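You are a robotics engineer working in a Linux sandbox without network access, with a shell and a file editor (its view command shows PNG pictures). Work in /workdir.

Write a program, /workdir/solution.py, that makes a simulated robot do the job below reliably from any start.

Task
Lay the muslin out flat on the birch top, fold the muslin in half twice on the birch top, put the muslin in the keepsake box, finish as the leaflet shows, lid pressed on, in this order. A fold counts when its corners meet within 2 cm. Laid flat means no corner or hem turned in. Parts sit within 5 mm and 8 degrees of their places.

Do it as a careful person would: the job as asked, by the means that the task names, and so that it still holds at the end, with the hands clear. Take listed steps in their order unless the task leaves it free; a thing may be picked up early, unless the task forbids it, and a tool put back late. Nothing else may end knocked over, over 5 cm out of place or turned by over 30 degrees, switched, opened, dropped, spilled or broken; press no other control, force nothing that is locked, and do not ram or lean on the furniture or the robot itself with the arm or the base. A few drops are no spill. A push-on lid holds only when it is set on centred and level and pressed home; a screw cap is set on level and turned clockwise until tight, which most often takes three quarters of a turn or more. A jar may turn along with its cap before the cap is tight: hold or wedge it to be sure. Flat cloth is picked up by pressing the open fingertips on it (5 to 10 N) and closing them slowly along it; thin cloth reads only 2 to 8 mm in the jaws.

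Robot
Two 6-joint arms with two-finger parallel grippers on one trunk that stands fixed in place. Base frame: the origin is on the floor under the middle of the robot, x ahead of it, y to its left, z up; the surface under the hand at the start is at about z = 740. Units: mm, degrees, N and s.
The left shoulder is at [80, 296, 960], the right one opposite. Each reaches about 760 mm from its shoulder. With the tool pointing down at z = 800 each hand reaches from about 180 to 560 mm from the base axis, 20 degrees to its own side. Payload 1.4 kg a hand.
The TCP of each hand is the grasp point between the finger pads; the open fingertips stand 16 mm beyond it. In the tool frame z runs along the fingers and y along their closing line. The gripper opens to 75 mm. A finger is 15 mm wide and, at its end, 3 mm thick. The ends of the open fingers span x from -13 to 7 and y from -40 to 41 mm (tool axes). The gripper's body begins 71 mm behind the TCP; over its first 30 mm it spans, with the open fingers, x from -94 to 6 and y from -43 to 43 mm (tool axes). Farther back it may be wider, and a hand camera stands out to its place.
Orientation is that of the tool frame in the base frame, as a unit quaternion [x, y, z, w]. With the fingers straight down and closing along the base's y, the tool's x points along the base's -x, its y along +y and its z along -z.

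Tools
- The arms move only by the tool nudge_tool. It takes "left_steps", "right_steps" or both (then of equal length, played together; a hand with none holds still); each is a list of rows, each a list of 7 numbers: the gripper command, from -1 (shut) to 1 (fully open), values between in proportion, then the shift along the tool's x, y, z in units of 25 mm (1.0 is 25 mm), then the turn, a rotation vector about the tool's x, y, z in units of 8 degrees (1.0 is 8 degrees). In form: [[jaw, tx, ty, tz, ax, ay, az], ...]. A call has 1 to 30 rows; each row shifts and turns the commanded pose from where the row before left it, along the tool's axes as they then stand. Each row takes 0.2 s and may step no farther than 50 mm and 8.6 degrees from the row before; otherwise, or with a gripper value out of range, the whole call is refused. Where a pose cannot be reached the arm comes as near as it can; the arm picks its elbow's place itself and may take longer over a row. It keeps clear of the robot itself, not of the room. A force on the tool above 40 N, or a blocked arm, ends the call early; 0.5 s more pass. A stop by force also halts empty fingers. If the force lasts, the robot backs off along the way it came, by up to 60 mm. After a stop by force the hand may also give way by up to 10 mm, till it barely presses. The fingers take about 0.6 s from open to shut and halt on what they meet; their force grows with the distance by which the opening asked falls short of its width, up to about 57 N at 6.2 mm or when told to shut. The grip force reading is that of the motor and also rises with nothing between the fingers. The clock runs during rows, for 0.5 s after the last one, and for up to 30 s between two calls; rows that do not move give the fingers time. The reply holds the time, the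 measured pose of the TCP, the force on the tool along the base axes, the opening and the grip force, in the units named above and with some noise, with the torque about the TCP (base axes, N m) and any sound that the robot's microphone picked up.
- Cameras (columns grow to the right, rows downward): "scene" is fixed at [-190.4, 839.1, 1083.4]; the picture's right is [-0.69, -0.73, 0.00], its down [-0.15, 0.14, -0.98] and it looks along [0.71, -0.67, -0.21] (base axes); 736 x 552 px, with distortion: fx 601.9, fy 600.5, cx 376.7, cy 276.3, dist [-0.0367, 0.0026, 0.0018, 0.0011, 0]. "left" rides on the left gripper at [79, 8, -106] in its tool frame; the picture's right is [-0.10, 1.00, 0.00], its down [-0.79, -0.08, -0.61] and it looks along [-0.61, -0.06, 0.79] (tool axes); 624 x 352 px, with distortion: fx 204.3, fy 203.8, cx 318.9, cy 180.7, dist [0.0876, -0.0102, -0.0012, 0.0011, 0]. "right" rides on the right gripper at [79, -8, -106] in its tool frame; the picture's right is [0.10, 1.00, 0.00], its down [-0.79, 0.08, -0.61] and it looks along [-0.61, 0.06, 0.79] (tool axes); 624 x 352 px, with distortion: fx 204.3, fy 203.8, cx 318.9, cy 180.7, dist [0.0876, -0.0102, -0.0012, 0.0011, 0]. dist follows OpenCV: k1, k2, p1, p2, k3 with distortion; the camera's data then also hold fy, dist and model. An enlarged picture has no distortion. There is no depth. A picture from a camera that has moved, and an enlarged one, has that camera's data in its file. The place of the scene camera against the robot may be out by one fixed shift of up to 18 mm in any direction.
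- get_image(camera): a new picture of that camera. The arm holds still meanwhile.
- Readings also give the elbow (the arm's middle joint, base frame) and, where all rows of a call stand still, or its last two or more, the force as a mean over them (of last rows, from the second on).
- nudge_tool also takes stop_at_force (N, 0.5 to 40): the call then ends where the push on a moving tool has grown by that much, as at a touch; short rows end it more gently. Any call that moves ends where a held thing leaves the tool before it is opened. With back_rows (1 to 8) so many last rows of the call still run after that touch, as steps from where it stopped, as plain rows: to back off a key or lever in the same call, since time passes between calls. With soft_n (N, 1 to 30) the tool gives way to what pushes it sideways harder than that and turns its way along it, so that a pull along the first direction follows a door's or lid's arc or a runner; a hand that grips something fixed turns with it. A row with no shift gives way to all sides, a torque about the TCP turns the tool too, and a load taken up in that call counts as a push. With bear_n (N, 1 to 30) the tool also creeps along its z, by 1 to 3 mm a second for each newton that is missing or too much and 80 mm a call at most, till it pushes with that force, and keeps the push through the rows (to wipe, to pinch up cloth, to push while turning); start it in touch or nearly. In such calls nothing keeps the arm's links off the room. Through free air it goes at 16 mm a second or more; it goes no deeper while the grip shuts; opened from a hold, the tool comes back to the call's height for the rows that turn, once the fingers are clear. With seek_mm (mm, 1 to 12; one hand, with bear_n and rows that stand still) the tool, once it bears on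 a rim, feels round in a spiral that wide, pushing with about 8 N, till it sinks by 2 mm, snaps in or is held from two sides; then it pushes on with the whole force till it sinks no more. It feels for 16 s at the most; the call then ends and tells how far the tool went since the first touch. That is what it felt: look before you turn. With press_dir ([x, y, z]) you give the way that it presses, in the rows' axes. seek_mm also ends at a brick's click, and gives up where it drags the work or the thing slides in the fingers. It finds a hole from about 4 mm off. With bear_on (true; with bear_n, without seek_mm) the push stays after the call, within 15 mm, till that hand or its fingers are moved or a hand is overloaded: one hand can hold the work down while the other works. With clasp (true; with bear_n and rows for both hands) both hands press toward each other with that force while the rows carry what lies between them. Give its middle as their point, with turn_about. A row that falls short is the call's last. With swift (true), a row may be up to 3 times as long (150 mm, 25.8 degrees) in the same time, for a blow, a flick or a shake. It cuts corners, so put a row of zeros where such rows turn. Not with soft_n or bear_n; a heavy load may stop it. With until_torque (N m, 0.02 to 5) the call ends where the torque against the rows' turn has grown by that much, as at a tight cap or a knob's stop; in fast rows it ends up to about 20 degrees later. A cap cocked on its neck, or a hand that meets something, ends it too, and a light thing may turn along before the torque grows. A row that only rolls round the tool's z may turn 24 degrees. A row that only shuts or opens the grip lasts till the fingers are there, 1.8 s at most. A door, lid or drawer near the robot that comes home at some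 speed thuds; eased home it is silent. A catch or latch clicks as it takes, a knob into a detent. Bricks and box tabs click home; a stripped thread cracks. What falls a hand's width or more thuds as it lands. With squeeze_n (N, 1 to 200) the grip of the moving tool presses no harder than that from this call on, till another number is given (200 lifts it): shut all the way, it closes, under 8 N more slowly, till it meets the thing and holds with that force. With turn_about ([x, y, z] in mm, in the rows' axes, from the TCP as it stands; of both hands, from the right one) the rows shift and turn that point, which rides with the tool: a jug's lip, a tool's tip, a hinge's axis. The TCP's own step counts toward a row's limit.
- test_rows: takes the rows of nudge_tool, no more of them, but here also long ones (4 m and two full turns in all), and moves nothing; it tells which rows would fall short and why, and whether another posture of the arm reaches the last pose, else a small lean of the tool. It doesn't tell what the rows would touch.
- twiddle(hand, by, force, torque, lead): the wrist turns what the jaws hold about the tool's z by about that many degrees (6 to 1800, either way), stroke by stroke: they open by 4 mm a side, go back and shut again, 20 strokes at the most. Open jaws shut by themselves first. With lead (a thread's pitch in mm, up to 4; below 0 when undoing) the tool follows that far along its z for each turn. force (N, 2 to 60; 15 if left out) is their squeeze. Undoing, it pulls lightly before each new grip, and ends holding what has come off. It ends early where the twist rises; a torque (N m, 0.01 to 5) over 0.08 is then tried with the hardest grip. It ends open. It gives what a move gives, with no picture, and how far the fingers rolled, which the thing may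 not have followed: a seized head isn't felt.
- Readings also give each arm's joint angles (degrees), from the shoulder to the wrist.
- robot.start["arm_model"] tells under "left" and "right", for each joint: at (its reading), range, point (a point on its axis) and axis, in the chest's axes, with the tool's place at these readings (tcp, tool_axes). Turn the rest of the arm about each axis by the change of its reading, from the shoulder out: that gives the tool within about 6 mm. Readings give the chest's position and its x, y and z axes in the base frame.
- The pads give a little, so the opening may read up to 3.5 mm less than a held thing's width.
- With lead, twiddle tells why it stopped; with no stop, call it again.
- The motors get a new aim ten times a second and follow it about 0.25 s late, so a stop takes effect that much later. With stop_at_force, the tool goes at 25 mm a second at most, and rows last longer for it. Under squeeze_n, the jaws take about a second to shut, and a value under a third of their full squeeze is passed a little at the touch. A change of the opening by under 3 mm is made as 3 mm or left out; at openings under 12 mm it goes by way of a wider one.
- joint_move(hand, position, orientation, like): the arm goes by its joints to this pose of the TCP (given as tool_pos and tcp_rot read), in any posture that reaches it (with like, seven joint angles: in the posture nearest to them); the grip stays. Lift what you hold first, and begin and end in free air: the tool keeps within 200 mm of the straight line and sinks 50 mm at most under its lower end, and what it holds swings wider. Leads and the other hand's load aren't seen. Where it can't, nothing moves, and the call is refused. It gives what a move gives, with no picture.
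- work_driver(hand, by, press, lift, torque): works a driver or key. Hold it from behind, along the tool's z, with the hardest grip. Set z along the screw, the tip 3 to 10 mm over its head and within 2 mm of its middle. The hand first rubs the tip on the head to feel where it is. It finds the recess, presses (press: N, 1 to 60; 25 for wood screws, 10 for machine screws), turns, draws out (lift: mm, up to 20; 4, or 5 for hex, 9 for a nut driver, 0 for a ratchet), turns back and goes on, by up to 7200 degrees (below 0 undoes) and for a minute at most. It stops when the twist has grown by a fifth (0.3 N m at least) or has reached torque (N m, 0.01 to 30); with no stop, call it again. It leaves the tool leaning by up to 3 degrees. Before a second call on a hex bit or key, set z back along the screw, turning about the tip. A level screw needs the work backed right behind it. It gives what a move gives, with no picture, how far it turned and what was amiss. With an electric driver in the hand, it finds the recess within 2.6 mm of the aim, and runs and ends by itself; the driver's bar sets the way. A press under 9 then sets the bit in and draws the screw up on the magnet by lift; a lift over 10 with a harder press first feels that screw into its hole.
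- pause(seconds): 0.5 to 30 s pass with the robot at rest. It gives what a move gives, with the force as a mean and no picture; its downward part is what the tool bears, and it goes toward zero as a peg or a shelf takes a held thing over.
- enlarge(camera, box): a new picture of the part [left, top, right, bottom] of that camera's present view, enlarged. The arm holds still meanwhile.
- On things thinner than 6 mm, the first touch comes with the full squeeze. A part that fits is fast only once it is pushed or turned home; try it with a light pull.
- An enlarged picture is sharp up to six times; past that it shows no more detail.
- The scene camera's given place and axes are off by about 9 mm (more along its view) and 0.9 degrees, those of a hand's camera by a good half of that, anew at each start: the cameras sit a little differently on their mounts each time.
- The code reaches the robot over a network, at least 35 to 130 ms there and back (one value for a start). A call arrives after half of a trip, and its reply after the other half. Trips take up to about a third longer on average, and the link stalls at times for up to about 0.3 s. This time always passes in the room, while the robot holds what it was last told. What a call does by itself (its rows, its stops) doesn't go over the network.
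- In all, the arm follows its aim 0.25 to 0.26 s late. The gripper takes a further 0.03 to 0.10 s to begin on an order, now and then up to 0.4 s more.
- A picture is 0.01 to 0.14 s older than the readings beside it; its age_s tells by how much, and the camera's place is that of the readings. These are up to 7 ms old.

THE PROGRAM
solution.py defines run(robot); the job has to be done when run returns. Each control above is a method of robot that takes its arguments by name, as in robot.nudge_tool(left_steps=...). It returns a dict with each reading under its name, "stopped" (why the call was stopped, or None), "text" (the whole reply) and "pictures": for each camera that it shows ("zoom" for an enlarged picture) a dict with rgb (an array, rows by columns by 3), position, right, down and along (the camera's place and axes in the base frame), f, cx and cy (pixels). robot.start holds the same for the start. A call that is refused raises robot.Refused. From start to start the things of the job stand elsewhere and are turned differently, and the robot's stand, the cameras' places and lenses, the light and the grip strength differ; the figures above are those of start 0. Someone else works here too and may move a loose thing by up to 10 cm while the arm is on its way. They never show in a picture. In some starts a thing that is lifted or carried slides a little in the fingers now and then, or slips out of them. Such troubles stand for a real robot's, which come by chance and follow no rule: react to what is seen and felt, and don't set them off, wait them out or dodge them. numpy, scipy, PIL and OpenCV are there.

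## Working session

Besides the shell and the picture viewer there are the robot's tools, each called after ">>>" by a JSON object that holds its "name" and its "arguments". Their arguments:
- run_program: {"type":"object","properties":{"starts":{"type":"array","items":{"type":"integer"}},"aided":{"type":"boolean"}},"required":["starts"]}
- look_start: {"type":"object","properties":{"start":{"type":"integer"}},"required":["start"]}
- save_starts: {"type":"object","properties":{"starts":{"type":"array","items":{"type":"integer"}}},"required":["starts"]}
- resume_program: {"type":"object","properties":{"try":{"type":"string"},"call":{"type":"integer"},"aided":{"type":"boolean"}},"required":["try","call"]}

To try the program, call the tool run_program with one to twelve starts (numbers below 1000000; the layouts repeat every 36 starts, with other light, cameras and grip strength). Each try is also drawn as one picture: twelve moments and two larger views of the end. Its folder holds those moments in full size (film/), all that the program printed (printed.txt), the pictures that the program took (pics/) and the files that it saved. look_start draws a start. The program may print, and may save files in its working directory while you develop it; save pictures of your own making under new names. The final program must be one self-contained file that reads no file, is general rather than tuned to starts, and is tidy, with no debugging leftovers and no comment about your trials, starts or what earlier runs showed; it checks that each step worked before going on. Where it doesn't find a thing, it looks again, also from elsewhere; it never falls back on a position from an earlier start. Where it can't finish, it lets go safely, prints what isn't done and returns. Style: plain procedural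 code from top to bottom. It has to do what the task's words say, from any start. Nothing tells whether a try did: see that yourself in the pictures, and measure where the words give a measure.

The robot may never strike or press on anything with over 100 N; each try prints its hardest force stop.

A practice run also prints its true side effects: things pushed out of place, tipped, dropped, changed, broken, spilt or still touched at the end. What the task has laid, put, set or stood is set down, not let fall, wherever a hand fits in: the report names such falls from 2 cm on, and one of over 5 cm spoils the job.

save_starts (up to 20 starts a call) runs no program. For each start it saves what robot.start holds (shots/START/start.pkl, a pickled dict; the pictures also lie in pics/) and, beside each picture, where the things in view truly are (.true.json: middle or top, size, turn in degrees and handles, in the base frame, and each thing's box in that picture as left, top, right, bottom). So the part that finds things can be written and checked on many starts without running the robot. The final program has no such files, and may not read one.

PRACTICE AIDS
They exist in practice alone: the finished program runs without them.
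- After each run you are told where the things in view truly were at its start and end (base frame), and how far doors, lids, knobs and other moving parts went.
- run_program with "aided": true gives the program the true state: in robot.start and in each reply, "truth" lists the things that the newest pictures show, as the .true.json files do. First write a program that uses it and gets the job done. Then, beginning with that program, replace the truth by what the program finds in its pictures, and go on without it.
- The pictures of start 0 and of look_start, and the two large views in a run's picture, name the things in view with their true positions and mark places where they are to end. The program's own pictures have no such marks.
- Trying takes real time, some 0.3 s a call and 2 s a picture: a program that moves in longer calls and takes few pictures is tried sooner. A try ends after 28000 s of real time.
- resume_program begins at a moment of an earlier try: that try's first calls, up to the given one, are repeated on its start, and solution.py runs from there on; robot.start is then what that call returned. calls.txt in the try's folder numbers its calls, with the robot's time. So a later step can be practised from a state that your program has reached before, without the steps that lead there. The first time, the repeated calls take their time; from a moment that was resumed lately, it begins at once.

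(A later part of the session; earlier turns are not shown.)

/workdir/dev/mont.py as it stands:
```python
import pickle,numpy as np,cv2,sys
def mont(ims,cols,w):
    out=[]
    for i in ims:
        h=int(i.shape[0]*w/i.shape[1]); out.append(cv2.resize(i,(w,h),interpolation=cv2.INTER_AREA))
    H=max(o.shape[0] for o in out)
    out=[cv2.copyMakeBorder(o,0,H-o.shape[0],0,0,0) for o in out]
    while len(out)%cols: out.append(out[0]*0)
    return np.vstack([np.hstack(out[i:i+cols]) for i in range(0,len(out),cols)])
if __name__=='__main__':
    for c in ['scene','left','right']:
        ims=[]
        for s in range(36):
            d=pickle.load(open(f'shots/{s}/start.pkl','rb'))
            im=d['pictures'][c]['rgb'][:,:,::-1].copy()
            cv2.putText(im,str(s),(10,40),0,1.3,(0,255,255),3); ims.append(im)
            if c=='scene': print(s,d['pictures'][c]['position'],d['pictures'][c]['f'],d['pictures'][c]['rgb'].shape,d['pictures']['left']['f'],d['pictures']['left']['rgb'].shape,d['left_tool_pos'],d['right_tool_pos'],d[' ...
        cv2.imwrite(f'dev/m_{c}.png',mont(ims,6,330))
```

View /workdir/dev/m_scene.png

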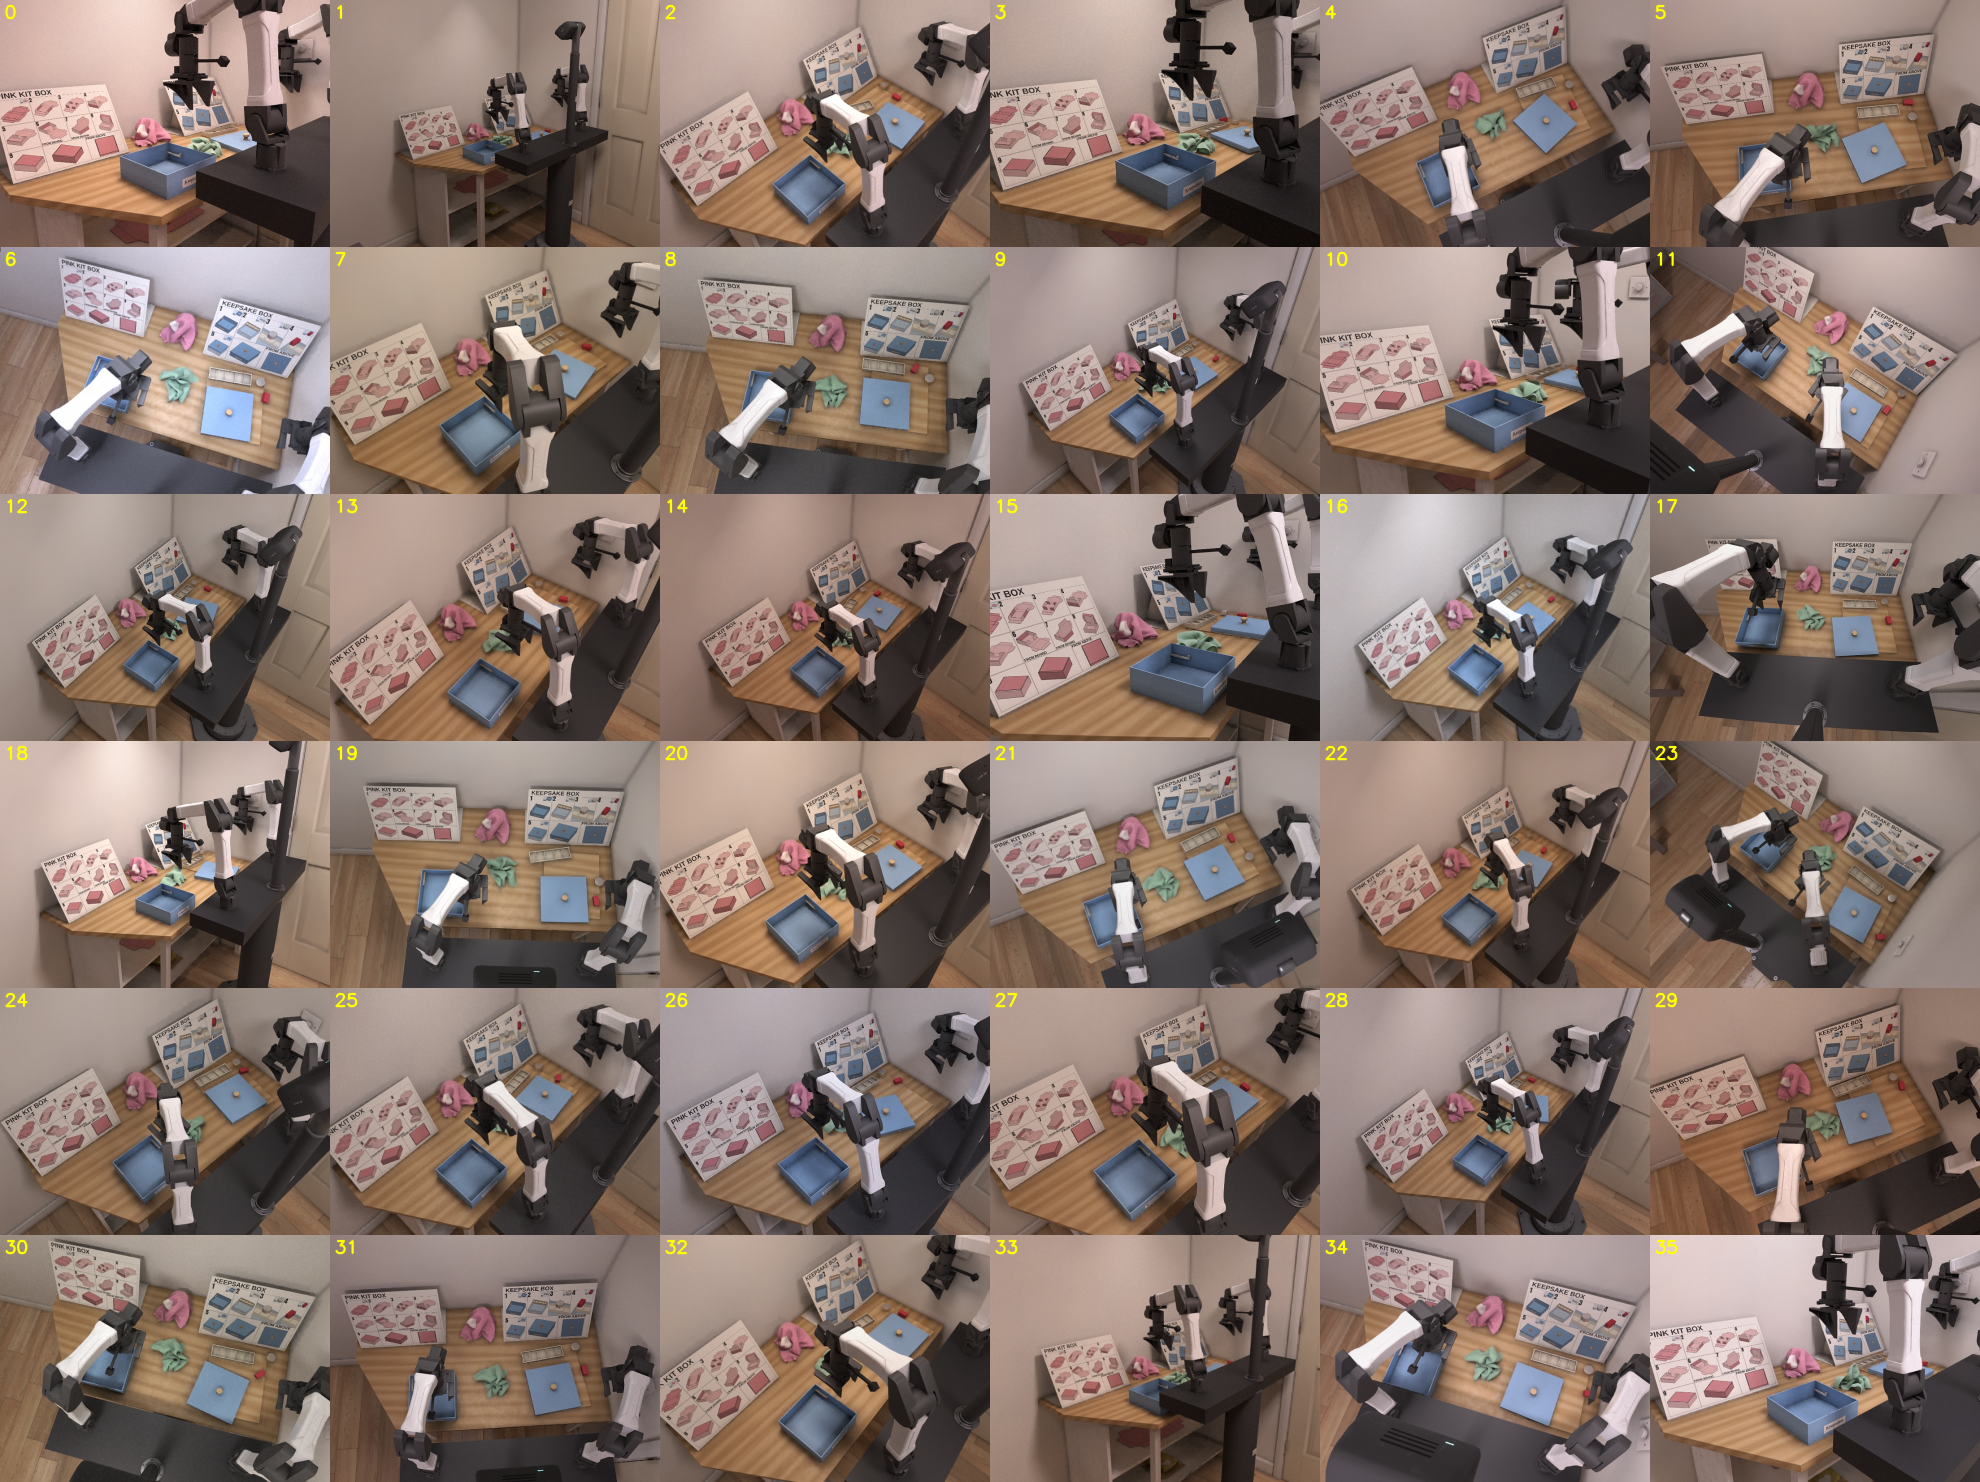

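View /workdir/dev/m_left.png

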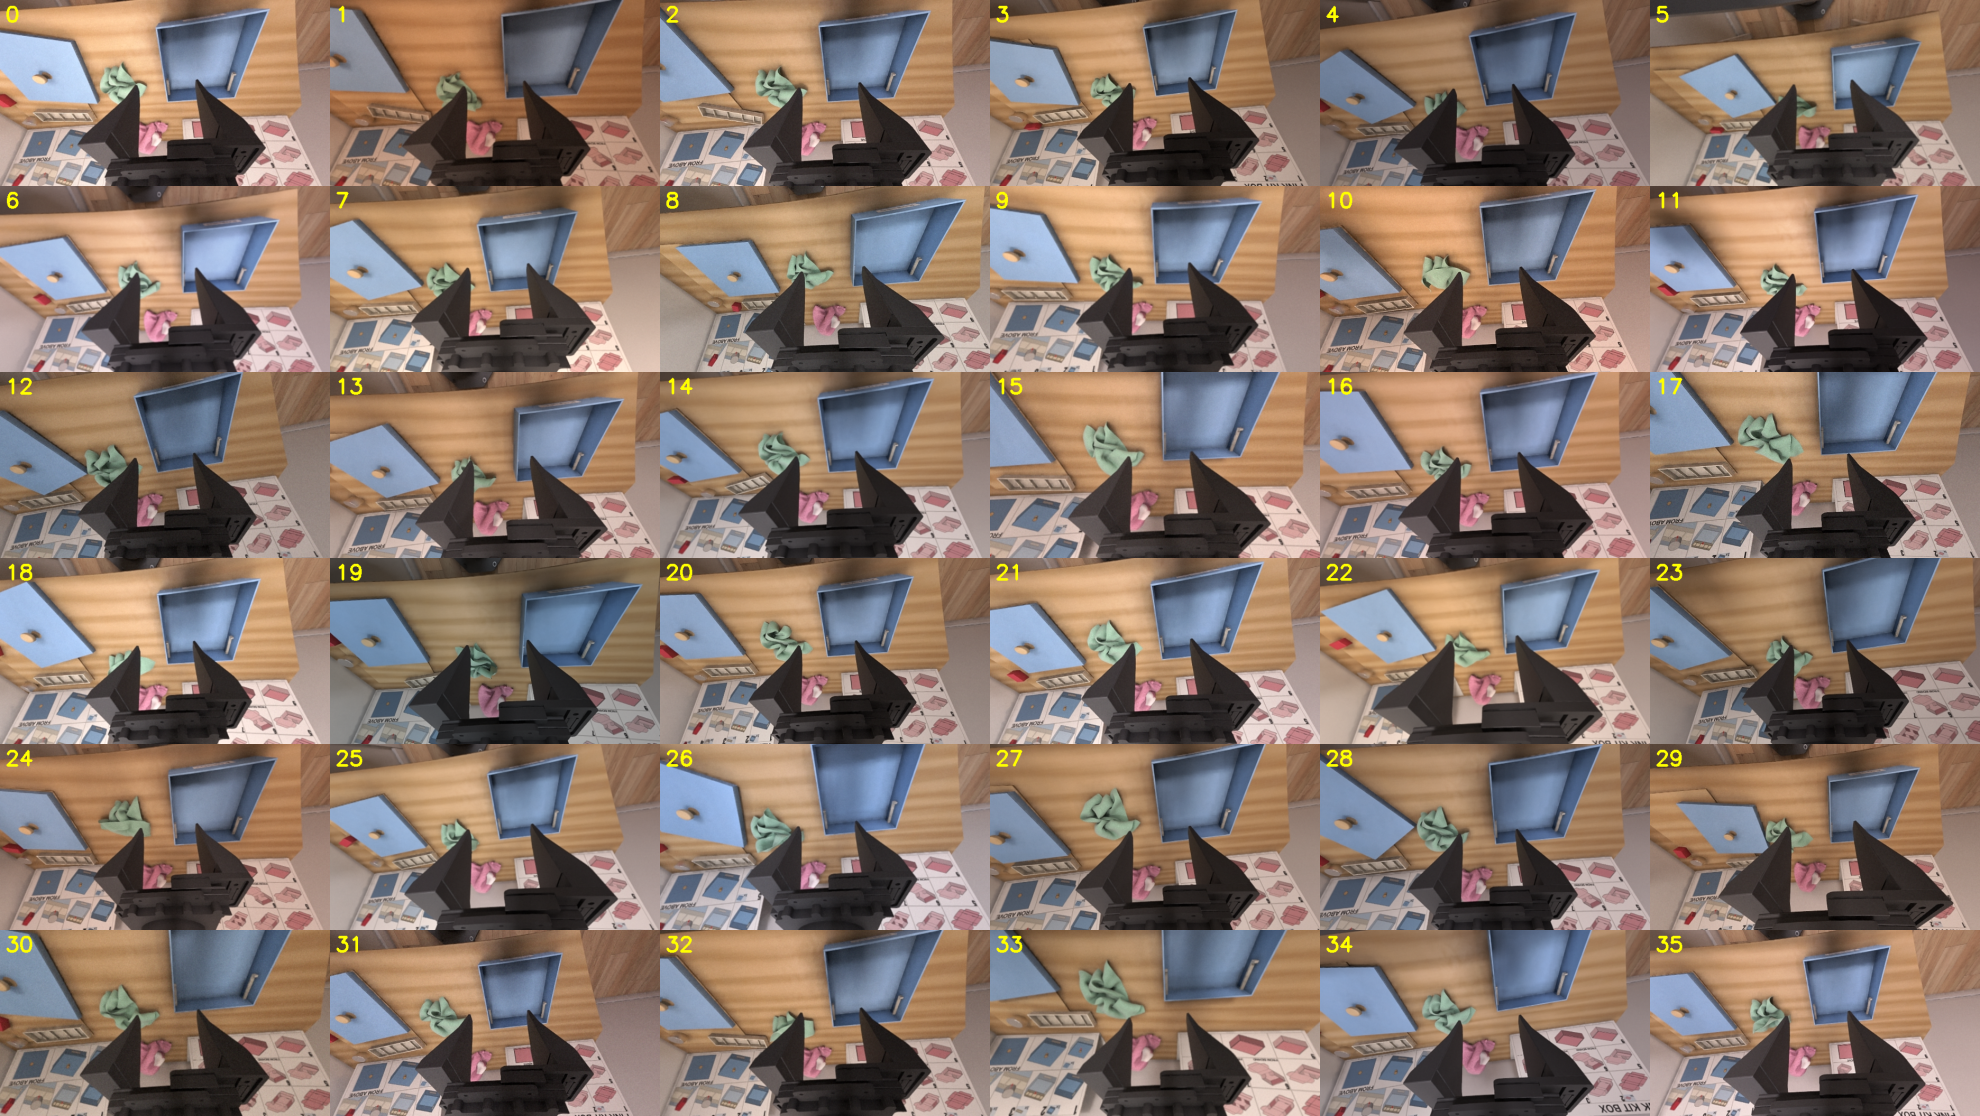

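View /workdir/shots/17/pics/000_scene.png

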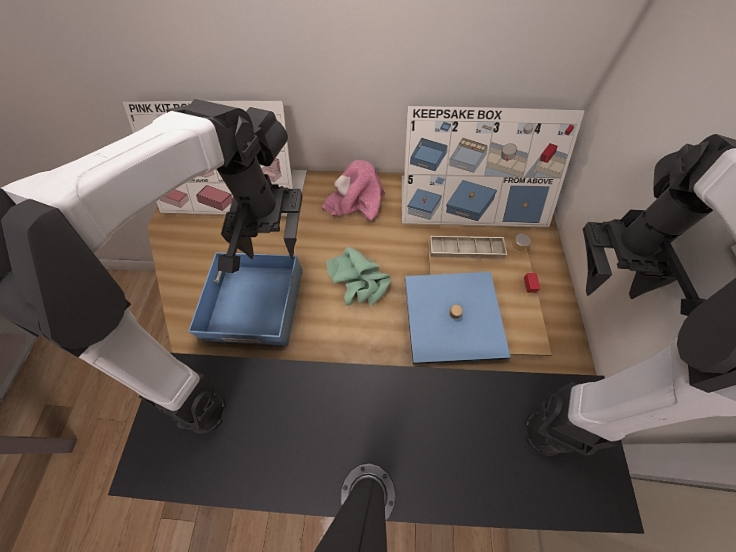

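```bash
cd /workdir; cat > solution.py <<'E'
import numpy as np, cv2, json
def proj(p,P):
    d=np.array(P,float)-p['position']
    return np.array([p['cx']+p['f']*(d@p['right'])/(d@p['along']),p['cy']+p['f']*(d@p['down'])/(d@p['along'])])
def run(robot):
    s=robot.start
    print(json.dumps(s.get('truth'))[:3000])
    p=s['pictures']['scene']
    T={t['name']:t for t in (s['truth']['things'] if isinstance(s['truth'],dict) else s['truth'])}
    o=np.array(T['keepsake box']['centre'])-[375,315,775]
    pts=np.array([proj(p,np.array(q)+o) for q in [[660,-60,740],[660,-490,740],[820,-60,1010],[820,-490,1010]]])
    l,t=pts.min(0)-5; r,b=pts.max(0)+5
    l=max(l,0);t=max(t,0)
    z=robot.enlarge(camera='scene',box=[int(l),int(t),int(r),int(b)])
    print(z.keys(), z['pictures']['zoom']['rgb'].shape)
    w=r-l;h=b-t
    for i in range(2):
        for j in range(2):
            robot.enlarge(camera='scene',box=[int(l+i*w*.45),int(t+j*h*.45),int(l+i*w*.45+w*.55),int(t+j*h*.45+h*.55)])
E
```

```text
(no output)
```

>>> {"name": "run_program", "arguments": {"starts": [17,31,8,19], "aided": true}}

```text
start 17: the program ran to its end; ended at 0 s after 5 calls; force stops 0; side effects: none; picture: runs/004_start17/film.png
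truly, at the start (base frame, mm): muslin middle [408.0, 51.0, 759.0], its own corners [[330.0, 84.0, 741.0], [356.0, 11.0, 741.0], [471.0, 33.0, 741.0], [458.0, 151.0, 741.0]], 23% lying open; birch top top [486.0, -5.0, 740.0], turned -90.0 degrees; keepsake box inside top [325.0, 315.0, 744.0], turned -90.0 degrees; little tray middle [510.0, -227.0, 756.0], turned -88.0 degrees; tooth tin middle [531.0, -374.0, 758.0], turned -132.0 degrees; toy brick middle [408.0, -381.0, 758.0], turned -88.0 degrees; keepsake lid middle [311.0, -178.0, 769.0], turned -174.0 degrees; keepsake box middle [325.0, 315.0, 775.0], turned -90.0 degrees; lid board middle [385.0, -262.0, 743.0], turned -88.0 degrees; pink baby t-shirt middle [691.0, 88.0, 770.0], its own corners (two of the hem, then the upper outer ends) [[631.0, 52.0, 742.0], [672.0, 73.0, 741.0], [767.0, 38.0, 744.0], [648.0, 179.0, 741.0]], the middle of its top edge [766.0, 132.0, 749.0], 24% lying open; leaflet middle [690.0, -258.0, 873.0], turned -89.0 degrees
truly, at the end (base frame, mm): muslin middle [408.0, 51.0, 759.0], its own corners [[330.0, 84.0, 741.0], [356.0, 11.0, 741.0], [471.0, 33.0, 741.0], [458.0, 151.0, 741.0]], 23% lying open; birch top top [486.0, -5.0, 740.0], turned -90.0 degrees; keepsake box inside top [325.0, 315.0, 744.0], turned -90.0 degrees; little tray middle [510.0, -227.0, 756.0], turned -88.0 degrees; tooth tin middle [531.0, -374.0, 758.0], turned -132.0 degrees; toy brick middle [408.0, -381.0, 758.0], turned -88.0 degrees; keepsake lid middle [311.0, -178.0, 769.0], turned -174.0 degrees; keepsake box middle [325.0, 315.0, 775.0], turned -90.0 degrees; lid board middle [385.0, -262.0, 743.0], turned -88.0 degrees; pink baby t-shirt middle [691.0, 88.0, 770.0], its own corners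 (two of the hem, then the upper outer ends) [[631.0, 52.0, 742.0], [672.0, 73.0, 741.0], [767.0, 38.0, 744.0], [648.0, 179.0, 741.0]], the middle of its top edge [766.0, 132.0, 749.0], 24% lying open; leaflet middle [690.0, -258.0, 873.0], turned -89.0 degrees
[{"name": "muslin", "centre": [408.0, 51.0, 759.0], "corners": [[458.0, 151.0, 741.0], [330.0, 84.0, 741.0], [388.0, -23.0, 772.0], [471.0, 33.0, 741.0]], "top_z": 800.0, "own_corners": [[330.0, 84.0, 741.0], [356.0, 11.0, 741.0], [471.0, 33.0, 741.0], [458.0, 151.0, 741.0]], "lies_open": 0.23}, {"name": "birch top", "top": [486.0, -5.0, 740.0], "size": [970.0, 612.0], "yaw": -90.0}, {"name": "keepsake box inside", "top": [325.0, 315.0, 744.0], "size": [200.0, 200.0], "yaw": -90.0}, {"name": "little tray", "centre": [510.0, -227.0, 756.0], "size": [199.0, 56.0, 20.0], "yaw": -88.0, "tilt": 0, "foot_top_z": [746.0, 766.0]}, {"name": "tooth tin", "centre": [531.0, -374.0, 758.0], "size": [41.0, 41.0, 25.0], "yaw": -132.0, "tilt": 0, "foot_top_z": [746.0, 771.0]}, {"name": "toy brick", "centre": [408.0, -381.0, 758.0], "size": [25.0, 45.0, 24.0], "yaw": -88.0, "tilt": 0, "foot_top_z": [746.0, 770.0]}, {"name": "keepsake lid", "centre": [311.0, -178.0, 769.0], "size": [216.0, 216.0, 47.0], "yaw": -174.0, "tilt": 2, "foot_top_z": [740.0, 797.0]}, {"name": "keepsake box", "centre": [325.0, 315.0, 775.0], "size": [208.0, 208.0, 70.0], "yaw": -90.0, "tilt": 0, "foot_top_z": [740.0, 810.0]}, {"name": "lid board", "centre": [385.0, -262.0, 743.0], "size": [270.0, 320.0, 6.0], "yaw": -88.0, "tilt": 0, "foot_top_z": [740.0, 746.0]}, {"name": "pink baby t-shirt", "centre": [691.0, 88.0, 770.0], "corners": [[634.0, 187.0, 749.0], [590.0, 38.0, 753.0], [763.0, 29.0, 746.0], [764.0, 136.0, 742.0]], "top_z": 842.0, "own_corners":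 [[631.0, 52.0, 742.0], [672.0, 73.0, 741.0], [767.0, 38.0, 744.0], [648.0, 179.0, 741.0]], "lies_open": 0.24, "neck": [766.0, 132.0, 749.0]}, {"name": "leaflet", "centre": [690.0, -258.0, 873.0], "size": [420.0, 193.0, 265.0], "yaw": -89.0, "tilt": 0, "foot_top_z": [740.0, 1005.0]}]
dict_keys(['stopped', 'text', '3.52 times; it has an f, cx and cy of its own', 'truth', 'pictures']) (550, 736, 3)

start 31: the program ran to its end; ended at 0 s after 5 calls; force stops 0; side effects: none; picture: runs/004_start31/film.png
truly, at the start (base frame, mm): muslin middle [441.0, 32.0, 762.0], its own corners [[361.0, 60.0, 741.0], [390.0, -15.0, 741.0], [501.0, -31.0, 741.0], [474.0, 121.0, 741.0]], 23% lying open; birch top top [536.0, -5.0, 740.0], turned -90.0 degrees; keepsake box inside top [375.0, 315.0, 744.0], turned -90.0 degrees; little tray middle [562.0, -208.0, 756.0], turned -82.0 degrees; tooth tin middle [590.0, -371.0, 758.0], turned -149.0 degrees; toy brick middle [471.0, -403.0, 752.0], turned 97.0 degrees; keepsake lid middle [390.0, -238.0, 769.0], turned -82.0 degrees; keepsake box middle [375.0, 315.0, 775.0], turned -90.0 degrees; lid board middle [441.0, -256.0, 743.0], turned -82.0 degrees
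truly, at the end (base frame, mm): muslin middle [441.0, 32.0, 762.0], its own corners [[361.0, 60.0, 741.0], [390.0, -15.0, 741.0], [501.0, -31.0, 741.0], [474.0, 121.0, 741.0]], 23% lying open; birch top top [536.0, -5.0, 740.0], turned -90.0 degrees; keepsake box inside top [375.0, 315.0, 744.0], turned -90.0 degrees; little tray middle [562.0, -208.0, 756.0], turned -82.0 degrees; tooth tin middle [590.0, -371.0, 758.0], turned -149.0 degrees; toy brick middle [471.0, -403.0, 752.0], turned 97.0 degrees; keepsake lid middle [390.0, -238.0, 769.0], turned -82.0 degrees; keepsake box middle [375.0, 315.0, 775.0], turned -90.0 degrees; lid board middle [441.0, -256.0, 743.0], turned -82.0 degrees
[{"name": "muslin", "centre": [441.0, 32.0, 762.0], "corners": [[479.0, 129.0, 748.0], [361.0, 60.0, 741.0], [367.0, -3.0, 742.0], [501.0, -31.0, 741.0]], "top_z": 802.0, "own_corners": [[361.0, 60.0, 741.0], [390.0, -15.0, 741.0], [501.0, -31.0, 741.0], [474.0, 121.0, 741.0]], "lies_open": 0.23}, {"name": "birch top", "top": [536.0, -5.0, 740.0], "size": [970.0, 612.0], "yaw": -90.0}, {"name": "keepsake box inside", "top": [375.0, 315.0, 744.0], "size": [200.0, 200.0], "yaw": -90.0}, {"name": "little tray", "centre": [562.0, -208.0, 756.0], "size": [199.0, 56.0, 20.0], "yaw": -82.0, "tilt": 0, "foot_top_z": [746.0, 766.0]}, {"name": "tooth tin", "centre": [590.0, -371.0, 758.0], "size": [41.0, 41.0, 25.0], "yaw": -149.0, "tilt": 0, "foot_top_z": [746.0, 771.0]}, {"name": "toy brick", "centre": [471.0, -403.0, 752.0], "size": [25.0, 45.0, 24.0], "yaw": 97.0, "tilt": 0, "foot_top_z": [740.0, 764.0]}, {"name": "keepsake lid", "centre": [390.0, -238.0, 769.0], "size": [216.0, 216.0, 47.0], "yaw": -82.0, "tilt": 0, "foot_top_z": [746.0, 793.0]}, {"name": "keepsake box", "centre":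 [375.0, 315.0, 775.0], "size": [208.0, 208.0, 70.0], "yaw": -90.0, "tilt": 0, "foot_top_z": [740.0, 810.0]}, {"name": "lid board", "centre": [441.0, -256.0, 743.0], "size": [270.0, 320.0, 6.0], "yaw": -82.0, "tilt": 0, "foot_top_z": [740.0, 746.0]}]
dict_keys(['stopped', 'text', '3.22 times; it has an f, cx and cy of its own', 'truth', 'pictures']) (550, 736, 3)

start 8: the program ran to its end; ended at 0 s after 5 calls; force stops 0; side effects: none; picture: runs/004_start8/film.png
truly, at the start (base frame, mm): muslin middle [442.0, 42.0, 759.0], its own corners [[354.0, 62.0, 745.0], [389.0, 0.0, 741.0], [499.0, -11.0, 741.0], [450.0, 140.0, 741.0]], 22% lying open; birch top top [536.0, -5.0, 740.0], turned -90.0 degrees; keepsake box inside top [375.0, 315.0, 744.0], turned -90.0 degrees; little tray middle [590.0, -187.0, 756.0], turned 88.0 degrees; tooth tin middle [554.0, -401.0, 758.0], turned -119.0 degrees; toy brick middle [599.0, -337.0, 758.0], turned -117.0 degrees; keepsake lid middle [413.0, -205.0, 769.0], turned 0.0 degrees; keepsake box middle [375.0, 315.0, 775.0], turned -90.0 degrees; lid board middle [461.0, -268.0, 743.0], turned -91.0 degrees
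truly, at the end (base frame, mm): muslin middle [442.0, 42.0, 759.0], its own corners [[354.0, 62.0, 745.0], [389.0, 0.0, 741.0], [499.0, -11.0, 741.0], [450.0, 140.0, 741.0]], 22% lying open; birch top top [536.0, -5.0, 740.0], turned -90.0 degrees; keepsake box inside top [375.0, 315.0, 744.0], turned -90.0 degrees; little tray middle [590.0, -187.0, 756.0], turned 88.0 degrees; tooth tin middle [554.0, -401.0, 758.0], turned -119.0 degrees; toy brick middle [599.0, -337.0, 758.0], turned -117.0 degrees; keepsake lid middle [413.0, -205.0, 769.0], turned 0.0 degrees; keepsake box middle [375.0, 315.0, 775.0], turned -90.0 degrees; lid board middle [461.0, -268.0, 743.0], turned -91.0 degrees
[{"name": "muslin", "centre": [442.0, 42.0, 759.0], "corners": [[452.0, 148.0, 750.0], [354.0, 62.0, 745.0], [440.0, -26.0, 775.0], [518.0, 43.0, 763.0]], "top_z": 794.0, "own_corners": [[354.0, 62.0, 745.0], [389.0, 0.0, 741.0], [499.0, -11.0, 741.0], [450.0, 140.0, 741.0]], "lies_open": 0.22}, {"name": "birch top", "top": [536.0, -5.0, 740.0], "size": [970.0, 612.0], "yaw": -90.0}, {"name": "keepsake box inside", "top": [375.0, 315.0, 744.0], "size": [200.0, 200.0], "yaw": -90.0}, {"name": "little tray", "centre": [590.0, -187.0, 756.0], "size": [199.0, 56.0, 20.0], "yaw": 88.0, "tilt": 0, "foot_top_z": [746.0, 766.0]}, {"name": "tooth tin", "centre": [554.0, -401.0, 758.0], "size": [41.0, 41.0, 25.0], "yaw": -119.0, "tilt": 0, "foot_top_z": [746.0, 771.0]}, {"name": "toy brick", "centre": [599.0, -337.0, 758.0], "size": [25.0, 45.0, 24.0], "yaw": -117.0, "tilt": 0, "foot_top_z": [746.0, 770.0]}, {"name": "keepsake lid", "centre": [413.0, -205.0, 769.0], "size": [216.0, 216.0, 47.0], "yaw": 0.0, "tilt": 0, "foot_top_z": [746.0, 793.0]}, {"name": "keepsake box", "centre": [375.0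, 315.0, 775.0], "size": [208.0, 208.0, 70.0], "yaw": -90.0, "tilt": 0, "foot_top_z": [740.0, 810.0]}, {"name": "lid board", "centre": [461.0, -268.0, 743.0], "size": [270.0, 320.0, 6.0], "yaw": -91.0, "tilt": 0, "foot_top_z": [740.0, 746.0]}]
dict_keys(['stopped', 'text', '2.70 times; it has an f, cx and cy of its own', 'truth', 'pictures']) (550, 736, 3)

start 19: the program ran to its end; ended at 0 s after 5 calls; force stops 0; side effects: none; picture: runs/004_start19/film.png
truly, at the start (base frame, mm): muslin middle [505.0, 48.0, 761.0], its own corners [[410.0, 57.0, 744.0], [427.0, -27.0, 741.0], [555.0, -32.0, 743.0], [517.0, 96.0, 752.0]], 23% lying open; birch top top [536.0, -5.0, 740.0], turned -90.0 degrees; keepsake box inside top [375.0, 315.0, 744.0], turned -90.0 degrees; little tray middle [587.0, -187.0, 756.0], turned -80.0 degrees; tooth tin middle [457.0, -418.0, 758.0], turned -97.0 degrees; toy brick middle [364.0, -399.0, 758.0], turned 96.0 degrees; keepsake lid middle [369.0, -249.0, 769.0], turned 91.0 degrees; room light switch middle [300.0, -483.0, 1150.0], slid to -0.0 (shut 0.0, open 4.0); keepsake box middle [375.0, 315.0, 775.0], turned -90.0 degrees; lid board middle [448.0, -290.0, 743.0], turned -93.0 degrees
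truly, at the end (base frame, mm): muslin middle [505.0, 48.0, 761.0], its own corners [[410.0, 57.0, 744.0], [427.0, -27.0, 741.0], [555.0, -32.0, 743.0], [517.0, 96.0, 752.0]], 23% lying open; birch top top [536.0, -5.0, 740.0], turned -90.0 degrees; keepsake box inside top [375.0, 315.0, 744.0], turned -90.0 degrees; little tray middle [587.0, -187.0, 756.0], turned -80.0 degrees; tooth tin middle [457.0, -418.0, 758.0], turned -97.0 degrees; toy brick middle [364.0, -399.0, 758.0], turned 96.0 degrees; keepsake lid middle [369.0, -249.0, 769.0], turned 91.0 degrees; room light switch middle [300.0, -483.0, 1150.0], slid to -0.0 (shut 0.0, open 4.0); keepsake box middle [375.0, 315.0, 775.0], turned -90.0 degrees; lid board middle [448.0, -290.0, 743.0], turned -93.0 degrees
truly, parts that move: room light switch slides from 0 (shut) to 4 (open) mm: -0 at the start, -0 to -0 on the way, -0 at the end
[{"name": "muslin", "centre": [505.0, 48.0, 761.0], "corners": [[558.0, 119.0, 745.0], [410.0, 57.0, 744.0], [427.0, -27.0, 741.0], [555.0, -32.0, 743.0]], "top_z": 812.0, "own_corners": [[410.0, 57.0, 744.0], [427.0, -27.0, 741.0], [555.0, -32.0, 743.0], [517.0, 96.0, 752.0]], "lies_open": 0.23}, {"name": "birch top", "top": [536.0, -5.0, 740.0], "size": [970.0, 612.0], "yaw": -90.0}, {"name": "keepsake box inside", "top": [375.0, 315.0, 744.0], "size": [200.0, 200.0], "yaw": -90.0}, {"name": "little tray", "centre": [587.0, -187.0, 756.0], "size": [199.0, 56.0, 20.0], "yaw": -80.0, "tilt": 0, "foot_top_z": [746.0, 766.0]}, {"name": "tooth tin", "centre": [457.0, -418.0, 758.0], "size": [41.0, 41.0, 25.0], "yaw": -97.0, "tilt": 0, "foot_top_z": [746.0, 771.0]}, {"name": "toy brick", "centre": [364.0, -399.0, 758.0], "size": [25.0, 45.0, 24.0], "yaw": 96.0, "tilt": 0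, "foot_top_z": [746.0, 770.0]}, {"name": "keepsake lid", "centre": [369.0, -249.0, 769.0], "size": [216.0, 216.0, 47.0], "yaw": 91.0, "tilt": 2, "foot_top_z": [740.0, 798.0]}, {"name": "room light switch", "centre": [300.0, -483.0, 1150.0], "handles": [[300.0, -478.0, 1150.0]], "moves": "slides", "axis": [0.0, -1.0, 0.0], "now": -0.0, "shut_open": [0.0, 4.0]}, {"name": "keepsake box", "centre": [375.0, 315.0, 775.0], "size": [208.0, 208.0, 70.0], "yaw": -90.0, "tilt": 0, "foot_top_z": [740.0, 810.0]}, {"name": "lid board", "centre": [448.0, -290.0, 743.0], "size": [270.0, 320.0, 6.0], "yaw": -93.0, "tilt": 0, "foot_top_z": [740.0, 746.0]}]
dict_keys(['stopped', 'text', '3.05 times; it has an f, cx and cy of its own', 'truth', 'pictures']) (550, 736, 3)
```

```bash
cd /workdir; ls runs/004_start17 runs/004_start17/*/; cat runs/004_start17/calls.txt; python3 -c "
import sys; sys.path.insert(0,'dev')
from mont import *
import glob
ims=[cv2.imread(sorted(glob.glob(f'runs/004_start{s}/pics/*zoom*.png'))[0]) for s in [17,31,8,19]]
cv2.imwrite('dev/a.png',mont(ims,2,736))
ims=[cv2.imread(f) for f in sorted(glob.glob(f'runs/004_start8/pics/*zoom*.png'))[1:]]
cv2.imwrite('dev/b.png',mont([ims[0],ims[2],ims[1],ims[3]],2,900))
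"
```

```text
runs/004_start17:
calls.txt
film
film.png
pics
printed.txt
solution.py

runs/004_start17/film/:
00_0s.png
01_0s.png
02_0s.png
03_0s.png
04_0s.png
05_0s.png
06_0s.png
07_0s.png
08_0s.png
09_0s.png
10_0s.png
11_0s.png

runs/004_start17/pics/:
000_left.json
000_left.png
000_right.json
000_right.png
000_scene.json
000_scene.png
001_zoom.json
001_zoom.png
002_zoom.json
002_zoom.png
003_zoom.json
003_zoom.png
004_zoom.json
004_zoom.png
005_zoom.json
005_zoom.png
1 0.1 s enlarge
2 0.1 s enlarge
3 0.2 s enlarge
4 0.3 s enlarge
5 0.4 s enlarge
```

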